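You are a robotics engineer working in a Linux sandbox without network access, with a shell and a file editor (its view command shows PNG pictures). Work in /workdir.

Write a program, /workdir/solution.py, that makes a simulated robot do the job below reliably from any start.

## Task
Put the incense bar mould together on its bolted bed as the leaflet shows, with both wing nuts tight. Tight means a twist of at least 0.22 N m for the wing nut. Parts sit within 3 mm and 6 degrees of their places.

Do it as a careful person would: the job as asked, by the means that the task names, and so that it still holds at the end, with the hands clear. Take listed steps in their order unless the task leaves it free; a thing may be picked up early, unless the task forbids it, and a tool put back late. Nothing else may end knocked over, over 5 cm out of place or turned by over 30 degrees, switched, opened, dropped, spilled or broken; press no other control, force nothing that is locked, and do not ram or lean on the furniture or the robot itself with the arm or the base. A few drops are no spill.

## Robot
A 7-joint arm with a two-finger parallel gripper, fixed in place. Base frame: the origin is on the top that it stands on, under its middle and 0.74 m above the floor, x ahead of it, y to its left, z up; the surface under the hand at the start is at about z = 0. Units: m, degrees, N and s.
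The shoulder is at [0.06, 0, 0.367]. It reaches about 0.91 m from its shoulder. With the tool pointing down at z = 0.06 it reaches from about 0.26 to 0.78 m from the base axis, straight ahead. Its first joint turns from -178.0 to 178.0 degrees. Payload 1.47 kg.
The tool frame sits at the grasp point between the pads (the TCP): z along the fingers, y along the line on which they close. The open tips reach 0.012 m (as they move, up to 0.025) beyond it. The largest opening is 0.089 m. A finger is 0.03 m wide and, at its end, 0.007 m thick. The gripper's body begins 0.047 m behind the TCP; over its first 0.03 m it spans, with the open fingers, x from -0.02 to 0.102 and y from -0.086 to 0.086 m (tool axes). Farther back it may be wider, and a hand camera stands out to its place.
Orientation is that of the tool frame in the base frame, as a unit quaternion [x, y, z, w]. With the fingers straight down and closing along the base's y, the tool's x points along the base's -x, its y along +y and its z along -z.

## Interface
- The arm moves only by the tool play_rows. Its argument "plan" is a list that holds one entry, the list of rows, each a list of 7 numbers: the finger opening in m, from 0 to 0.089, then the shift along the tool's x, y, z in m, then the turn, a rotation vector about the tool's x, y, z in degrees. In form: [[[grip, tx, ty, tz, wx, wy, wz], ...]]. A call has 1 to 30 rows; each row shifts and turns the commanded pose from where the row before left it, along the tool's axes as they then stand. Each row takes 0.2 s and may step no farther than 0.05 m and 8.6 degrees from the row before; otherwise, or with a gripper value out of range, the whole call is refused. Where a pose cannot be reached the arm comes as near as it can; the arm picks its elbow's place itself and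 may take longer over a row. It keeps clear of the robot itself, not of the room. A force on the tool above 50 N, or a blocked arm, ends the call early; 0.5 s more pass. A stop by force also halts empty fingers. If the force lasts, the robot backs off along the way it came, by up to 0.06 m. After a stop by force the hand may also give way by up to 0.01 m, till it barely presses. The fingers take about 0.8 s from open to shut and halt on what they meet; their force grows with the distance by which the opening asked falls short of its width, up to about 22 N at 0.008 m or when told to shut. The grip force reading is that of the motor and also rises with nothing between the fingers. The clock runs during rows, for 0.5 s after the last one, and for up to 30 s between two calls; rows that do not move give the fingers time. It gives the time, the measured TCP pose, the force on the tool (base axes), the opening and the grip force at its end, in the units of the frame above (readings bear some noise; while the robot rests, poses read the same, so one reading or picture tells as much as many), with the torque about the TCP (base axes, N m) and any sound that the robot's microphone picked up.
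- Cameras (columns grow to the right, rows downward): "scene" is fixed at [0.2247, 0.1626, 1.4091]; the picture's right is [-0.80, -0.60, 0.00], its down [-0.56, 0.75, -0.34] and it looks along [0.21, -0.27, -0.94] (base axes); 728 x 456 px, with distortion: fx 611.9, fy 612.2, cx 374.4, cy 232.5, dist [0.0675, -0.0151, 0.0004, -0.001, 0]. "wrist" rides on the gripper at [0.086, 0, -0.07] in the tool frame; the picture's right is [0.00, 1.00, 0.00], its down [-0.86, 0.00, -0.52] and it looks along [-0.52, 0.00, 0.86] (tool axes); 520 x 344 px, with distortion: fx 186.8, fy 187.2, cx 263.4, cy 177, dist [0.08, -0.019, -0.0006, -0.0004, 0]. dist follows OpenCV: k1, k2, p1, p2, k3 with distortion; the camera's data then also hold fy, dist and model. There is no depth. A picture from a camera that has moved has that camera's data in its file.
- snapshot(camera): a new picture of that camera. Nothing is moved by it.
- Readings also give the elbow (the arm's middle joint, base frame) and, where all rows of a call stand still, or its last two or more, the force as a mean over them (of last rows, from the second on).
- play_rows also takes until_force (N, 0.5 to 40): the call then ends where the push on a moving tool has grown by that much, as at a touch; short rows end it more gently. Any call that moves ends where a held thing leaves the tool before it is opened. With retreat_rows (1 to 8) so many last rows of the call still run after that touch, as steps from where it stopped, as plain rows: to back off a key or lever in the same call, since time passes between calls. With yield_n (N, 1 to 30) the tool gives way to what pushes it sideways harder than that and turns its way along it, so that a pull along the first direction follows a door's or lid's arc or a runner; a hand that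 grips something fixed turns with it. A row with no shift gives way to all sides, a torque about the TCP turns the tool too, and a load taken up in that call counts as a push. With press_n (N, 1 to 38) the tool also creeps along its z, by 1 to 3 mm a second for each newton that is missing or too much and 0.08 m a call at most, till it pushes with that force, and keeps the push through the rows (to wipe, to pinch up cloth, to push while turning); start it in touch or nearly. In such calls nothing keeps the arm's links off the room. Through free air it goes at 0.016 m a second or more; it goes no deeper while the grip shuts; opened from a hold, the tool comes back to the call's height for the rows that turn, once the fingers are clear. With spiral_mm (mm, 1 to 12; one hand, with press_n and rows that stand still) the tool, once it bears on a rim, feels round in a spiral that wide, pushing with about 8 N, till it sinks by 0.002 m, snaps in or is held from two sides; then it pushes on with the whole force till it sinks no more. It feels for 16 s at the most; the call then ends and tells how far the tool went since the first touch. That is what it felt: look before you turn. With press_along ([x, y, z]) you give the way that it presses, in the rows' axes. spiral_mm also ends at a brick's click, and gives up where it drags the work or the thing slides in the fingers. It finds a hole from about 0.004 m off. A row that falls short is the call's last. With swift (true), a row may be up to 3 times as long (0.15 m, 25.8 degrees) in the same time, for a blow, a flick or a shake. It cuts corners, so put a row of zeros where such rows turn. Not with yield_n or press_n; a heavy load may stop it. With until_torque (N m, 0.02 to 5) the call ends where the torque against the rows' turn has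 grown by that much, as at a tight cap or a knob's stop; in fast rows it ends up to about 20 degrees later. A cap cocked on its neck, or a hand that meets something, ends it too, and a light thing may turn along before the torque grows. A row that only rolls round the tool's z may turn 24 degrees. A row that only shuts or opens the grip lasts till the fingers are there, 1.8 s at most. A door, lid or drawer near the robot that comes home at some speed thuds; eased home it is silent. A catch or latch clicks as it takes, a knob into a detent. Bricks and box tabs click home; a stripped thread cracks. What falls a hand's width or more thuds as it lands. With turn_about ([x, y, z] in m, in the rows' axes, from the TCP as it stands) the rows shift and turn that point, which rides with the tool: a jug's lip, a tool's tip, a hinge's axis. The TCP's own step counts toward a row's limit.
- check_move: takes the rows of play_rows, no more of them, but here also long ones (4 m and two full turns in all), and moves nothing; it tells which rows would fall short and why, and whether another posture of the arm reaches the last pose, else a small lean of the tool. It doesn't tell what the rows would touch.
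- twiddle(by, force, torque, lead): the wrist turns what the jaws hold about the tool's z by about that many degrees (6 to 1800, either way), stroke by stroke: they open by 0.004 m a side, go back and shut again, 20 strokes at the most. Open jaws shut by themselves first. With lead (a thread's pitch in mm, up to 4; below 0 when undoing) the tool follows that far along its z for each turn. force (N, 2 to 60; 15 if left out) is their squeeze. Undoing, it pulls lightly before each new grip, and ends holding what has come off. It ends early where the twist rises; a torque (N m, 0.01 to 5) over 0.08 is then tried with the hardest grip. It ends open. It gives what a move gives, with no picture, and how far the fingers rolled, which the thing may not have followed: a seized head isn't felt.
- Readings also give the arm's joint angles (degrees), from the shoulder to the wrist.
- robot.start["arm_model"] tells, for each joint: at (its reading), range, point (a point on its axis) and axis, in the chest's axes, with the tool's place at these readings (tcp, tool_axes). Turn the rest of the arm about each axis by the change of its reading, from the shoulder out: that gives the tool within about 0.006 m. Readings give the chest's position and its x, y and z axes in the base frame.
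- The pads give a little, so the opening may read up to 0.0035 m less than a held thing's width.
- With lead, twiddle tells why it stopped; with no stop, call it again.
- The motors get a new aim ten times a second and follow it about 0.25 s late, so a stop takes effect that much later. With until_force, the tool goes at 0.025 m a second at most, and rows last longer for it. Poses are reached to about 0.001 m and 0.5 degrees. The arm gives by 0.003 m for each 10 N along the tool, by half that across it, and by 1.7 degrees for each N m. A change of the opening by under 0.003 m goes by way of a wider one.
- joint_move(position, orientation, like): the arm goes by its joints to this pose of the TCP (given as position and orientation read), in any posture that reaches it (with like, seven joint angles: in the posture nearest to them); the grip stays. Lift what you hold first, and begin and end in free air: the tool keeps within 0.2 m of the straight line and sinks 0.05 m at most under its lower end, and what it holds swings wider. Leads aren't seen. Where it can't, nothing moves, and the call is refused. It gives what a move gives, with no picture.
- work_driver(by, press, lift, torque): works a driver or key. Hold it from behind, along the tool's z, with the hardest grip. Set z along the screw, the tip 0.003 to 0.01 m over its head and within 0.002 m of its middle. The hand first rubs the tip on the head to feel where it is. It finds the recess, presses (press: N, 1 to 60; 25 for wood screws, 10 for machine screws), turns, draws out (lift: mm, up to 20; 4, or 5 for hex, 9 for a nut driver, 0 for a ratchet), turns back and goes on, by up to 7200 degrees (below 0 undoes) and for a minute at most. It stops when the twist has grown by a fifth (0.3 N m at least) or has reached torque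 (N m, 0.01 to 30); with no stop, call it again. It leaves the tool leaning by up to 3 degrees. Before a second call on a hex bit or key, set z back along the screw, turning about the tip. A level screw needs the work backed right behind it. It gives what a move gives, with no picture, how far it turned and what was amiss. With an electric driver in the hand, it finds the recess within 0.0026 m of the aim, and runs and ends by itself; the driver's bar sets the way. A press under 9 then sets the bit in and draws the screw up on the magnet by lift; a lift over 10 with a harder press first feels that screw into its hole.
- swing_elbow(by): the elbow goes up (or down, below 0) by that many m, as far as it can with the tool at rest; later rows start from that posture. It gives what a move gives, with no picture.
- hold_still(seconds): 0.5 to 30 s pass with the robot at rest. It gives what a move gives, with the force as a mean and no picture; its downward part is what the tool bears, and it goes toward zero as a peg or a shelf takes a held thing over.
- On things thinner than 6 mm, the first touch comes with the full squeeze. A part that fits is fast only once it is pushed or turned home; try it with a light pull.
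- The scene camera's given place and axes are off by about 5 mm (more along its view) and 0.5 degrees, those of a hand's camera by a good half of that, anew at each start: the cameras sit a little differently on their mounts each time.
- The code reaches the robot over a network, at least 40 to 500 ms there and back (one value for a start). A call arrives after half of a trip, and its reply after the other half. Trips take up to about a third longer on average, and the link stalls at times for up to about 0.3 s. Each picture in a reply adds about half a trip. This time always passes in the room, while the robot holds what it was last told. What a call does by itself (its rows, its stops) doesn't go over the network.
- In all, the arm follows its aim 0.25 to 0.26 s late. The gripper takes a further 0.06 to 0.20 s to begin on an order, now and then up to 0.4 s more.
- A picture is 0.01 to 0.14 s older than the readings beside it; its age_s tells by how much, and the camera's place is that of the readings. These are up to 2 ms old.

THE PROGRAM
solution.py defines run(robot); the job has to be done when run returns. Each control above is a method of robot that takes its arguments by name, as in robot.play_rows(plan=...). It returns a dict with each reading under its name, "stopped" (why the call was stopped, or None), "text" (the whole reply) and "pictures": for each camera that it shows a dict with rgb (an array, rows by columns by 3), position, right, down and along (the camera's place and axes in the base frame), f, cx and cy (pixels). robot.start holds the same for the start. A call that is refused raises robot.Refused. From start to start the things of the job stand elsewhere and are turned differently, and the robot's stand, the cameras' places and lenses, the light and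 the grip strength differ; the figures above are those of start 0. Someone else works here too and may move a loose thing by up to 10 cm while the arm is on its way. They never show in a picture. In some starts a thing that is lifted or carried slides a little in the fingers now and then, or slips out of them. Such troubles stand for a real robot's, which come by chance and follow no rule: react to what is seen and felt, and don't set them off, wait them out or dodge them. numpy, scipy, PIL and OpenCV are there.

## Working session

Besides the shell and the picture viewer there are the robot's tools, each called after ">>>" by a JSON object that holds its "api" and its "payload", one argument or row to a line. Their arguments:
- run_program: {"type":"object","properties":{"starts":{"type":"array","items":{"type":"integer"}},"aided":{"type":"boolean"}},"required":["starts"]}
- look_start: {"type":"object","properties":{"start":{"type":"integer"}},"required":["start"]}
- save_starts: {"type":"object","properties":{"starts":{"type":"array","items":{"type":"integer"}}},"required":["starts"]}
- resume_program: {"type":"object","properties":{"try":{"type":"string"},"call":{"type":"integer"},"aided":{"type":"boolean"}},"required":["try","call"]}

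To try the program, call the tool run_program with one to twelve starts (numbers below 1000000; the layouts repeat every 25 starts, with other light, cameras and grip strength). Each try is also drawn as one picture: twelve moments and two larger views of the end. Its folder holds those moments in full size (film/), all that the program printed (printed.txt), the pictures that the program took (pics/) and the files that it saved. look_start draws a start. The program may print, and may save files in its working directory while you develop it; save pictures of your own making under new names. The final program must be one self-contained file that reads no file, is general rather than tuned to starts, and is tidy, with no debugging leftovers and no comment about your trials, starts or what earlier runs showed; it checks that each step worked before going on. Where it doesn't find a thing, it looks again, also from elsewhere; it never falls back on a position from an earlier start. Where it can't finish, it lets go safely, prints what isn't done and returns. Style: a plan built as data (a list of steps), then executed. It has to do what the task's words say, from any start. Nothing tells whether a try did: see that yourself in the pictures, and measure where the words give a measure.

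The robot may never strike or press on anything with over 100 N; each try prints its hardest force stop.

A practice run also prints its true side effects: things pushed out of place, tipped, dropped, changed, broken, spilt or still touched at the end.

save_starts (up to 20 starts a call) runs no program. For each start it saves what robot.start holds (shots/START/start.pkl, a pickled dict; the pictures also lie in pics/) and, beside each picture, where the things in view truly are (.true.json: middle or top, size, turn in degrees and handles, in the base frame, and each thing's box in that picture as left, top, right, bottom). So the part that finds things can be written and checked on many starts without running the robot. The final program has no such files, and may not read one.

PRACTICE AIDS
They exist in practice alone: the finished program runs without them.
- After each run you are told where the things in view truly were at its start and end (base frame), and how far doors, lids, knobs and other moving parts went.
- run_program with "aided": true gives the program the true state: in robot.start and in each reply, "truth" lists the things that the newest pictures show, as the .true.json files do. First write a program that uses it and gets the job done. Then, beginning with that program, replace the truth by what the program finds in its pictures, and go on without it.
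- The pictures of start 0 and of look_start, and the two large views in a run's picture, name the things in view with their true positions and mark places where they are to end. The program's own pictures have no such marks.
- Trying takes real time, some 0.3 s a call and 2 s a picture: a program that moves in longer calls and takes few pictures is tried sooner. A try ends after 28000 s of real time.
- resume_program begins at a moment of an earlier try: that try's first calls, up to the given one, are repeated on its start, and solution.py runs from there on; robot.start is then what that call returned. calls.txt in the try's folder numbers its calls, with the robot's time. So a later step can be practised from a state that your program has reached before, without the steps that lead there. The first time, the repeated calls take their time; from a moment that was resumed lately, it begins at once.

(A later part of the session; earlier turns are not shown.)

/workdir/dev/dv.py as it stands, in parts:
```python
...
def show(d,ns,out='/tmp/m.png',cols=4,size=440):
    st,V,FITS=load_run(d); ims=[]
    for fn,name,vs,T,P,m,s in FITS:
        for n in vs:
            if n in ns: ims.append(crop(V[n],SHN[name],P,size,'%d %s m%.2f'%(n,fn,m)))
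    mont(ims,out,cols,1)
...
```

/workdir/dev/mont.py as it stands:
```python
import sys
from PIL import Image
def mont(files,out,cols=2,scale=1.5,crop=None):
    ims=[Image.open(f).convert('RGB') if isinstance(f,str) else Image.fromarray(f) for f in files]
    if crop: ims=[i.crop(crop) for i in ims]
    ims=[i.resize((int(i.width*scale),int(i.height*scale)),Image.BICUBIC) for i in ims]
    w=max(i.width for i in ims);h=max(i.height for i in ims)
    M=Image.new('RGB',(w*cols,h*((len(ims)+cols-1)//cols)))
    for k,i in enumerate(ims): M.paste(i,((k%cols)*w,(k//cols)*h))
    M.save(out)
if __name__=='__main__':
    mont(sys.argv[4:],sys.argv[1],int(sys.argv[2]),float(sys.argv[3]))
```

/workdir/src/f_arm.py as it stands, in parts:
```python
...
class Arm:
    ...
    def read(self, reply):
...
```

View /tmp/m.png

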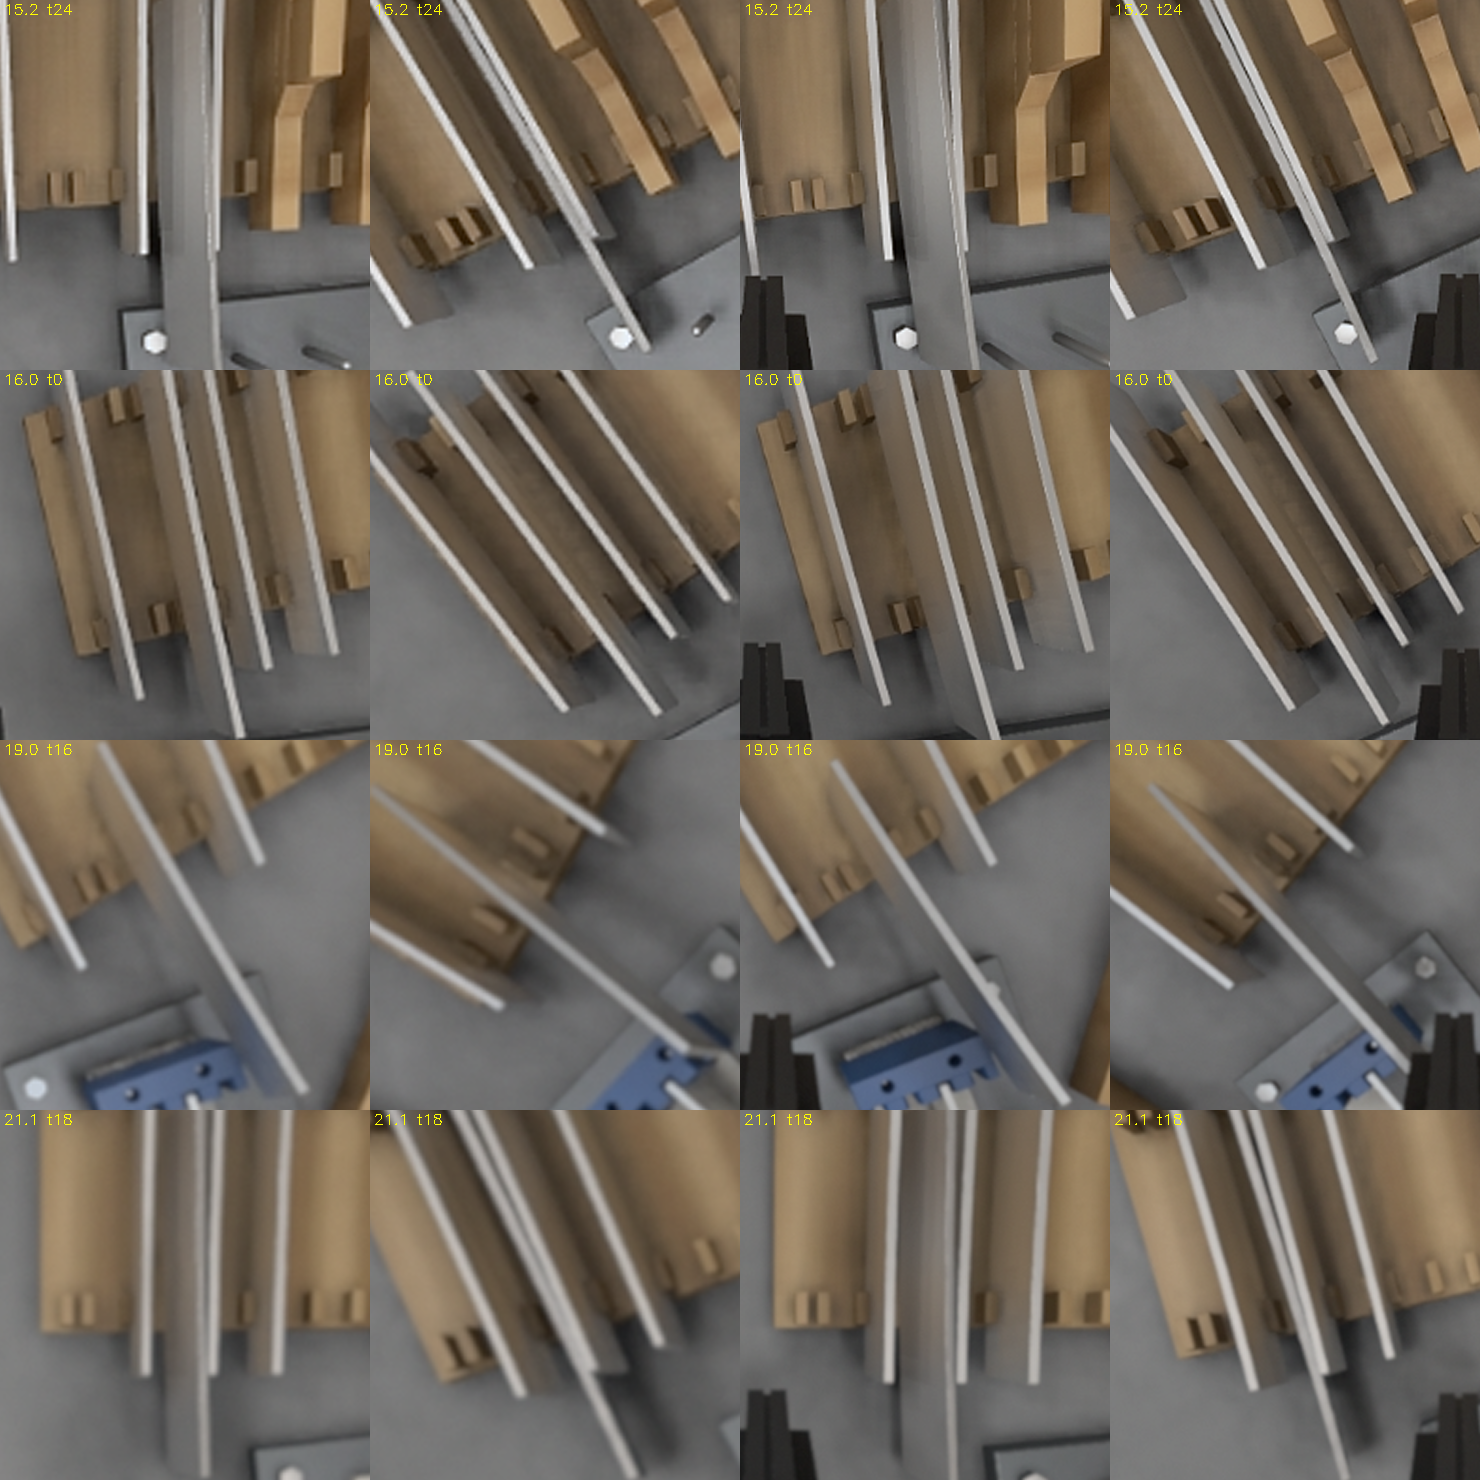

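```bash
cd /workdir && grep -n -B8 -A1 'force.* 50\|stops so far: 1 stopped' runs/016_start18/log.txt | sed 's/ J \[[^]]*\]//' | cut -c1-230 | head -14; echo; grep -B9 'PRINT.*second wing nut' runs/016_start23/log.txt | sed 's/ J \[[^]]*\]//' | cut -c1-200; echo;  grep -B16 'PRINT.*wall 2' runs/016_start15/log.txt | sed 's/ J \[[^]]*\]//' | cut -c1-200
```

```text
130-  drop 0.0 cpu 0.4
131-take wall
132-  at [ 685. -159.    8.] grasp [-0.  -0.  42.2] [  0. 180.   0.] w4+10 lean 0 span/roll [574. -12.]
133-  #94 t191 play n18 d[ 155.7 -327.    22.4] r[  0.    0.2 -87.1]  p [ 685.8 -161.4  109.1] F [0.6, -0.9, -0.7] T [0.02, 0.01, -0.01] w13.6
134-  fit check_place wall [95] m1.00 s1.00 moved [0.6 0.4 0. ] [-0.  -0.  -0.1]
135-  #96 t193 play n4 d[-0.8 -1.  40.8] r[ 0.1 -0.  -0.2]  p [ 684.3 -160.    67.6] F [0.0, 0.6, 0.3] T [0.03, 0.01, -0.01] w13.6
136-  fit check_place wall [97] m0.98 s1.00 moved [0.4 0.2 0. ] [-0. -0.  0.]
137-  #98 t195 play n2 d[ 1. -0.  0.] r[ 0. -0. -0.]  p [ 685.  -161.    67.7] F [-0.2, 0.0, 0.0] T [0.0, -0.02, -0.01] w13.6
138:  #99 t197 play n6 d[-0.   0.  17.4] r[-0.  0.  0.] {'until_force': 5} p [ 685.7 -160.2   50.7] F [-0.6, 0.1, -0.5] T [0.01, 0.01, 0.01] w13.6
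139-  #100 t198 play n2 d[-1.  0. -0.] r[-0.  0.  0.]  p [ 684.9 -159.3   50.9] F [1.0, -0.1, 0.1] T [0.0, 0.01, 0.02] w13.6
--
154-  #111 t214 play n2 d[-0.  1.  0.] r[ 0. -0. -0.]  p [ 432.8 -278.9  101.7] F [-0.4, 0.3, -0.9] T [-0.03, -0.01, 0.02] w4.2
155-  #112 t216 play n9 d[-0.9 -0.   8.9] r[ 0. -0. -0.] {'until_force': 3} p [ 432.8 -279.2   93.3] F [0.2, -0.3, 0.1] T [0.03, 0.06, -0.01] w4.2
156-  #113 t218 play n4 d[-3.5 -0.7  0.1] r[ 0.1 -0.3 -0.1] {'until_force': 5} p [ 429.5 -278.2   92.3] F [2.5, -1.0, -0.4] T [0.01, -0.05, -0.02] w4.2

STEP drop second wing nut
choose
  drop 0.0 cpu 0.0
take wing nut
  at [450. -44.  -0.] grasp [ 0.   0.  38.2] [180.   0.   0.] w4+14 lean 0 span/roll [327. -70.]
  #309 t483 play n18 d[ 140.4 -309.7   -2.1] r[ -0.   -0.2 -98.9]  p [445.2 -45.4  92.6] F [0.9, -0.7, 0.6] T [0.04, -0.01, 0.0] w17.9
  fit check_place wing nut [310] m0.86 s1.00 moved [-3.5 -0.  -0. ] [ 0.  -0.  -0.2]
  #311 t485 play n4 d[ 2.7  3.4 41.7] r[-0.1  0.1  0.5]  p [450.4 -45.3  50.7] F [0.3, -0.5, 0.6] T [-0.01, -0.01, -0.02] w17.9
  fit check_place wing nut [312] m0.41 s0.98 moved [-0.3  0.1 -0. ] [-0.  -0.   0.1]
PRINT #312 second wing nut the wing nut is not where it was

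take wall
  at [ 684. -185.    8.] grasp [-0.  -0.  42.2] [  0. 180.   0.] w4+10 lean 0 span/roll [579. -13.]
  #98 t181 play n8 d[120.  -75.1  21.8] r[  4.6 -24.  -21.1]  p [ 684.9 -184.7  108.4] F [0.1, -0.2, 0.1] T [-0.01, 0.02, 0.0] w14.1
  fit check_place wall [99] m1.00 s1.00 moved [0.  2.4 0. ] [-0. -0.  0.]
  #100 t183 play n4 d[-0.5  3.7 40.1] r[-0.2 -0.3 -0.3]  p [ 683.3 -187.7   67.2] F [-0.7, -0.8, 0.3] T [-0.02, -0.01, -0.04] w14.1
  fit check_place wall [101] m0.95 s1.00 moved [ 0.1 -0.2  0. ] [ 0. -0. -0.]
  #102 t185 play n2 d[ 1.1  0.9 -1. ] r[ 0. -0. -0.]  p [ 684.4 -189.7   68.3] F [-1.0, -0.3, -0.7] T [-0.01, 0.01, 0.0] w14.1
  #103 t186 play n2 d[-0.1 -1.   0. ] r[0. 0. 0.]  p [ 685.1 -187.7   67.8] F [-0.4, -0.1, -0.1] T [0.0, 0.02, 0.02] w14.1
  #104 t187 play n2 d[-1.   0.1  0. ] r[0. 0. 0.]  p [ 683.4 -186.9   68.4] F [-0.5, 0.4, -0.5] T [0.0, 0.01, 0.01] w14.1
  #105 t188 play n2 d[1.1 0.9 0. ] r[0. 0. 0.]  p [ 684.6 -188.1   68.1] F [0.9, -0.1, 0.9] T [-0.02, 0.02, -0.02] w14.1
  #106 t190 play n6 d[ 0.   0.  17.6] r[0. 0. 0.] {'until_force': 5} p [ 685.5 -186.    52.2] F [-0.3, 2.2, 2.3] T [0.06, 0.02, -0.05] w14.2
  #107 t191 play n2 d[-0.9  2.1  2. ] r[-0.5 -0.   0. ]  p [ 683.9 -188.7   49.8] F [1.1, 2.3, 2.5] T [0.04, 0.0, -0.03] w14.2
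  #108 t192 play n2 d[0. 0. 0.] r[0.5 0.  0. ]  p [ 684.1 -188.9   49.5] F [-0.5, 3.0, 2.7] T [0.11, -0.01, -0.05] w14.2
  #109 t193 play n2 d[-0.1 -1.   0. ] r[-0.   0.5 -0. ]  p [ 684.2 -188.6   49. ] F [0.1, 2.2, 1.7] T [0.06, 0.01, -0.02] w14.2
  #110 t194 play n2 d[ 0. -0. -1.] r[-0. -0. -0.]  p [ 684.1 -188.6   48.9] F [0.2, 1.1, 1.6] T [0.08, 0.01, -0.05] w14.2
  #111 t200 play n2 d[0. 0. 0.] r[0. 0. 0.]  p [ 684.2 -188.3   49.3] F [1.4, 1.5, 1.2] T [0.08, 0.03, -0.21] w10.7 mean force: [0.29, 1.93, 1.29]
PRINT #111 wall 2 the fingers missed the wall
```

```bash
cd /workdir && grep -B6 -A2 'stops so far: 1 stop\|force on the tool.*limit\|above 50' runs/016_start18/log.txt | sed 's/ J \[[^]]*\]//' | cut -c1-260 | head -12; grep -n 'stops so far' runs/016_start18/log.txt | head -1 | cut -c1-300; python - <<'E'
exec(open('/workdir/dev/dv.py').read())
show('016_start23',[310,312],size=400)
E
```

```text
  #113 t218 play n4 d[-3.5 -0.7  0.1] r[ 0.1 -0.3 -0.1] {'until_force': 5} p [ 429.5 -278.2   92.3] F [2.5, -1.0, -0.4] T [0.01, -0.05, -0.02] w4.2
  #114 t221 play n11 d[4.  0.3 7.3] r[ 0.1 -5.4 -0.1] {'until_torque': 0.15} p [ 433.3 -278.7   85.3] F [-0.4, 0.7, -0.8] T [-0.01, -0.01, -0.02] w4.2
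  -> enter True
lower wall
  #115 t222 play n3 d[-0.1  0.   9. ] r[ 0.  0. -0.] {'until_force': 5} p [ 433.2 -278.8   76.3] F [-0.2, 0.2, -1.3] T [-0.01, -0.02, -0.01] w4.2
  #116 t224 play n4 d[-0.1  0.   9. ] r[-0. -0. -0.] {'until_force': 5} p [ 433.5 -278.5   67.1] F [0.0, 0.0, -1.2] T [0.03, -0.02, 0.01] w4.2
  #117 t226 play n3 d[-0.   0.   6.8] r[ 0.  0. -0.] {'until_force': 5} p [ 433.7 -278.5   63.1] F [0.2, 0.6, 0.0] T [-0.05, 0.01, -0.03] w4.2 stops so far: 1, the hardest at 50 N stopped in row 3: the force on the tool passed its limit at 50 N (the readings a
  #118 t227 play n1 d[-0.  -0.   2.9] r[-0.  0. -0.] {'until_force': 5} p [ 433.8 -278.8   63.1] F [-0.2, 0.5, 1.0] T [-0.05, -0.02, -0.02] w4.2 stops so far: 1, the hardest at 50 N stopped in row 1: the force on the tool changed by as much as was asked; the c
  -> lower True
162:  #117 t226 play n3 d[-0.   0.   6.8] r[ 0.  0. -0.] {'until_force': 5} p [ 433.7 -278.5   63.1] F [0.2, 0.6, 0.0] T [-0.05, 0.01, -0.03] w4.2 J [-37  29   0 129   0  21 -37] stops so far: 1, the hardest at 50 N stopped in row 3: the force on the tool passed its limit at 50 N (the readings are f
```

View /tmp/m.png

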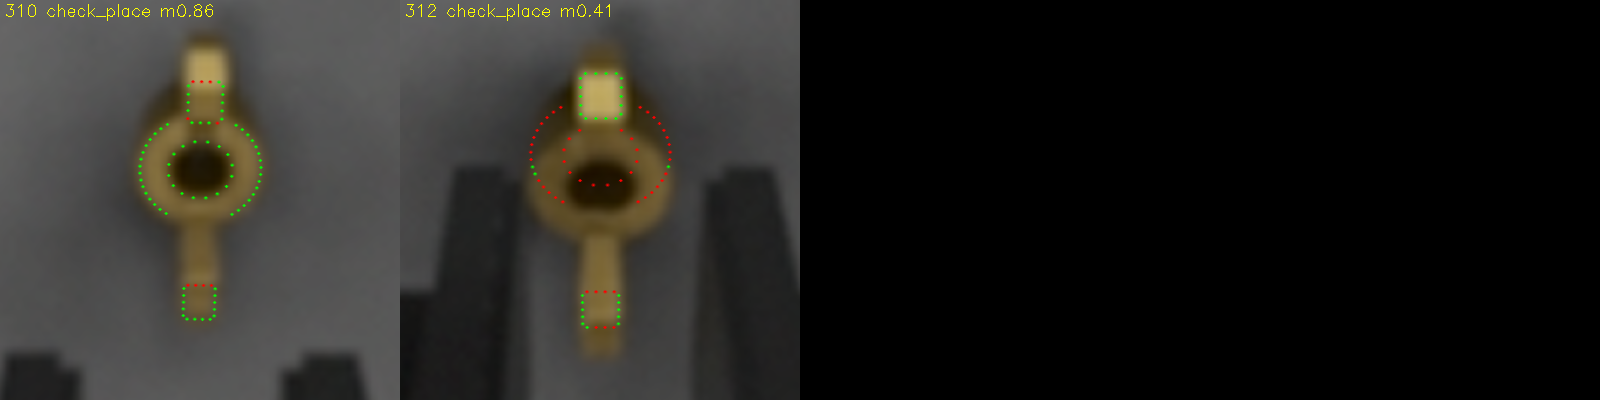

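```bash
cd /workdir && sed -n 140,172p runs/016_start18/log.txt | sed 's/ J \[[^]]*\]//; s/stops so far: 1, the hardest at 50 N//' | cut -c1-330
```

```text
  #101 t199 play n2 d[0. 1. 0.] r[-0.  0.  0.]  p [ 684.4 -161.1   50.8] F [0.1, 0.0, 0.3] T [-0.02, 0.01, 0.01] w13.6
  #102 t200 play n2 d[-0. -1. -0.] r[-0.  0.  0.]  p [ 684.5 -159.6   50.7] F [0.2, -0.3, 0.5] T [-0.01, 0.01, -0.02] w13.6
  #103 t201 play n2 d[0. 1. 0.] r[-0.  0.  0.]  p [ 684.6 -160.9   50.6] F [1.1, 0.1, -0.1] T [0.01, -0.03, 0.01] w13.6
  #104 t203 play n2 d[0. 0. 0.] r[0. 0. 0.]  p [ 684.6 -160.7   50.5] F [0.8, 0.7, -0.7] T [0.03, -0.02, -0.01] w4.2 mean force: [0.07, 0.27, 0.08]
  #105 t204 play n4 d[  0.   0. -18.] r[-0.  0.  0.] {'until_force': 15} p [ 684.1 -161.1   69. ] F [-0.3, -0.6, -0.4] T [0.04, 0.03, 0.03] w4.2
insert wall
  #106 t208 play n16 d[-245.9  122.9  -37.6] r[ 0.1  0.  -2.3]  p [ 434.7 -278.8  105.1] F [-0.5, 0.4, -0.6] T [-0.01, 0.0, 0.01] w4.2
  fit check_hold wall [107] m0.80 s1.00 moved [ 0.4  0.1 -0.7] [-0.  -0.6 -0.1]
    check_hold TRUE-belief [ 0.3 -0.1  0.3] tilt 0 (belief 0.9)
enter wall
  #108 t210 play n2 d[-1.6  0.   3.2] r[-0.2  5.8 -0.3]  p [ 434.3 -278.8  102.2] F [0.1, 0.5, -0.4] T [0.0, 0.01, 0.02] w4.2
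  fit check_hold wall [109] m0.75 s1.00 moved [-0.2  0.1 -0.3] [-0.  -0.4 -0.1]
    check_hold TRUE-belief [0.6 0.4 0.5] tilt 6 (belief 5.3)
  #110 t213 play n2 d[-1.  -0.  -0.1] r[-0.   0.   0.5]  p [ 433.2 -277.9  101.7] F [-0.3, 0.0, -0.3] T [-0.01, -0.01, -0.03] w4.2
  #111 t214 play n2 d[-0.  1.  0.] r[ 0. -0. -0.]  p [ 432.8 -278.9  101.7] F [-0.4, 0.3, -0.9] T [-0.03, -0.01, 0.02] w4.2
  #112 t216 play n9 d[-0.9 -0.   8.9] r[ 0. -0. -0.] {'until_force': 3} p [ 432.8 -279.2   93.3] F [0.2, -0.3, 0.1] T [0.03, 0.06, -0.01] w4.2
  #113 t218 play n4 d[-3.5 -0.7  0.1] r[ 0.1 -0.3 -0.1] {'until_force': 5} p [ 429.5 -278.2   92.3] F [2.5, -1.0, -0.4] T [0.01, -0.05, -0.02] w4.2
  #114 t221 play n11 d[4.  0.3 7.3] r[ 0.1 -5.4 -0.1] {'until_torque': 0.15} p [ 433.3 -278.7   85.3] F [-0.4, 0.7, -0.8] T [-0.01, -0.01, -0.02] w4.2
  -> enter True
lower wall
  #115 t222 play n3 d[-0.1  0.   9. ] r[ 0.  0. -0.] {'until_force': 5} p [ 433.2 -278.8   76.3] F [-0.2, 0.2, -1.3] T [-0.01, -0.02, -0.01] w4.2
  #116 t224 play n4 d[-0.1  0.   9. ] r[-0. -0. -0.] {'until_force': 5} p [ 433.5 -278.5   67.1] F [0.0, 0.0, -1.2] T [0.03, -0.02, 0.01] w4.2
  #117 t226 play n3 d[-0.   0.   6.8] r[ 0.  0. -0.] {'until_force': 5} p [ 433.7 -278.5   63.1] F [0.2, 0.6, 0.0] T [-0.05, 0.01, -0.03] w4.2  stopped in row 3: the force on the tool passed its limit at 50 N (the readings are from after the stop); the commanded pose is now the measured one
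  #118 t227 play n1 d[-0.  -0.   2.9] r[-0.  0. -0.] {'until_force': 5} p [ 433.8 -278.8   63.1] F [-0.2, 0.5, 1.0] T [-0.05, -0.02, -0.02] w4.2  stopped in row 1: the force on the tool changed by as much as was asked; the commanded pose now lies on the row's line, as far along as the tool got
  -> lower True
let_go wall
  #119 t228 play n2 d[0. 0. 0.] r[0. 0. 0.]  p [ 434.1 -278.4   63.9] F [1.0, 1.7, 1.5] T [-0.13, 0.04, 0.04] w13.4 mean force: [-0.05, 1.27, 1.1] 
check_seat wall
  #120 t229 play n3 d[  0.3   0.3 -25. ] r[ 0. -0. -0.]  p [ 433.4 -278.6   88.1] F [0.6, -0.7, 0.0] T [-0.03, 0.01, 0.01] w14.0 
  #122 t232 play n6 d[  0.6   0.3 -50. ] r[ 0. -0. -0.]  p [ 434.1 -279.2  137.9] F [0.4, -0.3, 0.0] T [0.0, -0.02, 0.01] w14.0 
  fit check_seat wall [121, 123] m0.98 s1.00 moved [ 0.6  0.2 -0.5] [-0.  -0.5 -0.1]
    check_seat TRUE-belief [0.2 0.6 0.6] tilt 0 (belief 0.5)
STEP wall 2
```

```bash
cd /workdir && grep -h 'fit check_hold' runs/01[56]_*/log.txt | sed 's/\[[0-9]*\]//' | awk '{for(i=1;i<=NF;i++) if($i ~ /^m[01]\./) m=substr($i,2); a[$3]=a[$3]" "m} END{for(k in a) print k, a[k]}' | while read k r; do echo $k $(echo $r | tr ' ' '\n' | sort -n | head -14); done;  grep -h 'fit check_seat' runs/01[56]_*/log.txt | awk '{for(i=1;i<=NF;i++) if($i ~ /^m[01]\./) m=substr($i,2); a[$3]=a[$3]" "m} END{for(k in a) print k, a[k]}' | while read k r; do echo seat $k $(echo $r | tr ' ' '\n' | sort -n | head -8); done; grep -h 'fit check_place' runs/01[56]_*/log.txt | awk '{for(i=1;i<=NF;i++) if($i ~ /^m[01]\./) m=substr($i,2); a[$3]=a[$3]" "m} END{for(k in a) print k, a[k]}' | while read k r; do echo place $k $(echo $r | tr ' ' '\n' | sort -n | head -12); done; grep -h -- '-> enter\|-> lower' runs/01[56]_*/log.txt | sort | uniq -c
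```

```text
end 0.58 0.62 0.63 0.63 0.65 0.65 0.65 0.66 0.68 0.71 0.71 0.75 0.76 0.76
press 0.91 0.91
liner 0.95 0.96 0.96 0.97 0.97 0.97 0.97 0.97 0.98 0.98 0.98 0.98 0.98 0.99
rammer 0.76 0.77 0.79 0.80 0.81 0.83 0.85 0.85
wall 0.62 0.63 0.63 0.65 0.69 0.70 0.75 0.77 0.79 0.80 0.80 0.80 0.80 0.81
seat end 0.86 0.87 0.88 0.89 0.91 0.92 0.93 0.94
seat press 0.89
seat liner 0.98 0.99 0.99 0.99 0.99 0.99 0.99 1.00
seat rammer 0.67 0.73 0.74 0.85
seat wing 0.90 0.92
seat wall 0.91 0.95 0.95 0.96 0.96 0.96 0.97 0.97
place end 0.70 0.76 0.81 0.81 0.84 0.84 0.84 0.86 0.88 0.88 0.88 0.88
place press 0.94 0.95 0.96 0.96 0.97 0.98 0.98 0.99 1.00 1.00 1.00 1.00
place liner 0.92 0.92 0.96 0.96 0.98 0.98 0.98 0.99 0.99 0.99 0.99 1.00
place rammer 0.20 0.21 0.69 0.69 0.69 0.70 0.71 0.75 0.75 0.76 0.79 0.80
place wing 0.02 0.06 0.10 0.21 0.27 0.41 0.63 0.73 0.73 0.74 0.75 0.76
place wall 0.28 0.84 0.86 0.93 0.94 0.95 0.95 0.95 0.96 0.96 0.98 0.98
      1   -> enter False
     43   -> enter True
      4   -> lower False
     39   -> lower True
```

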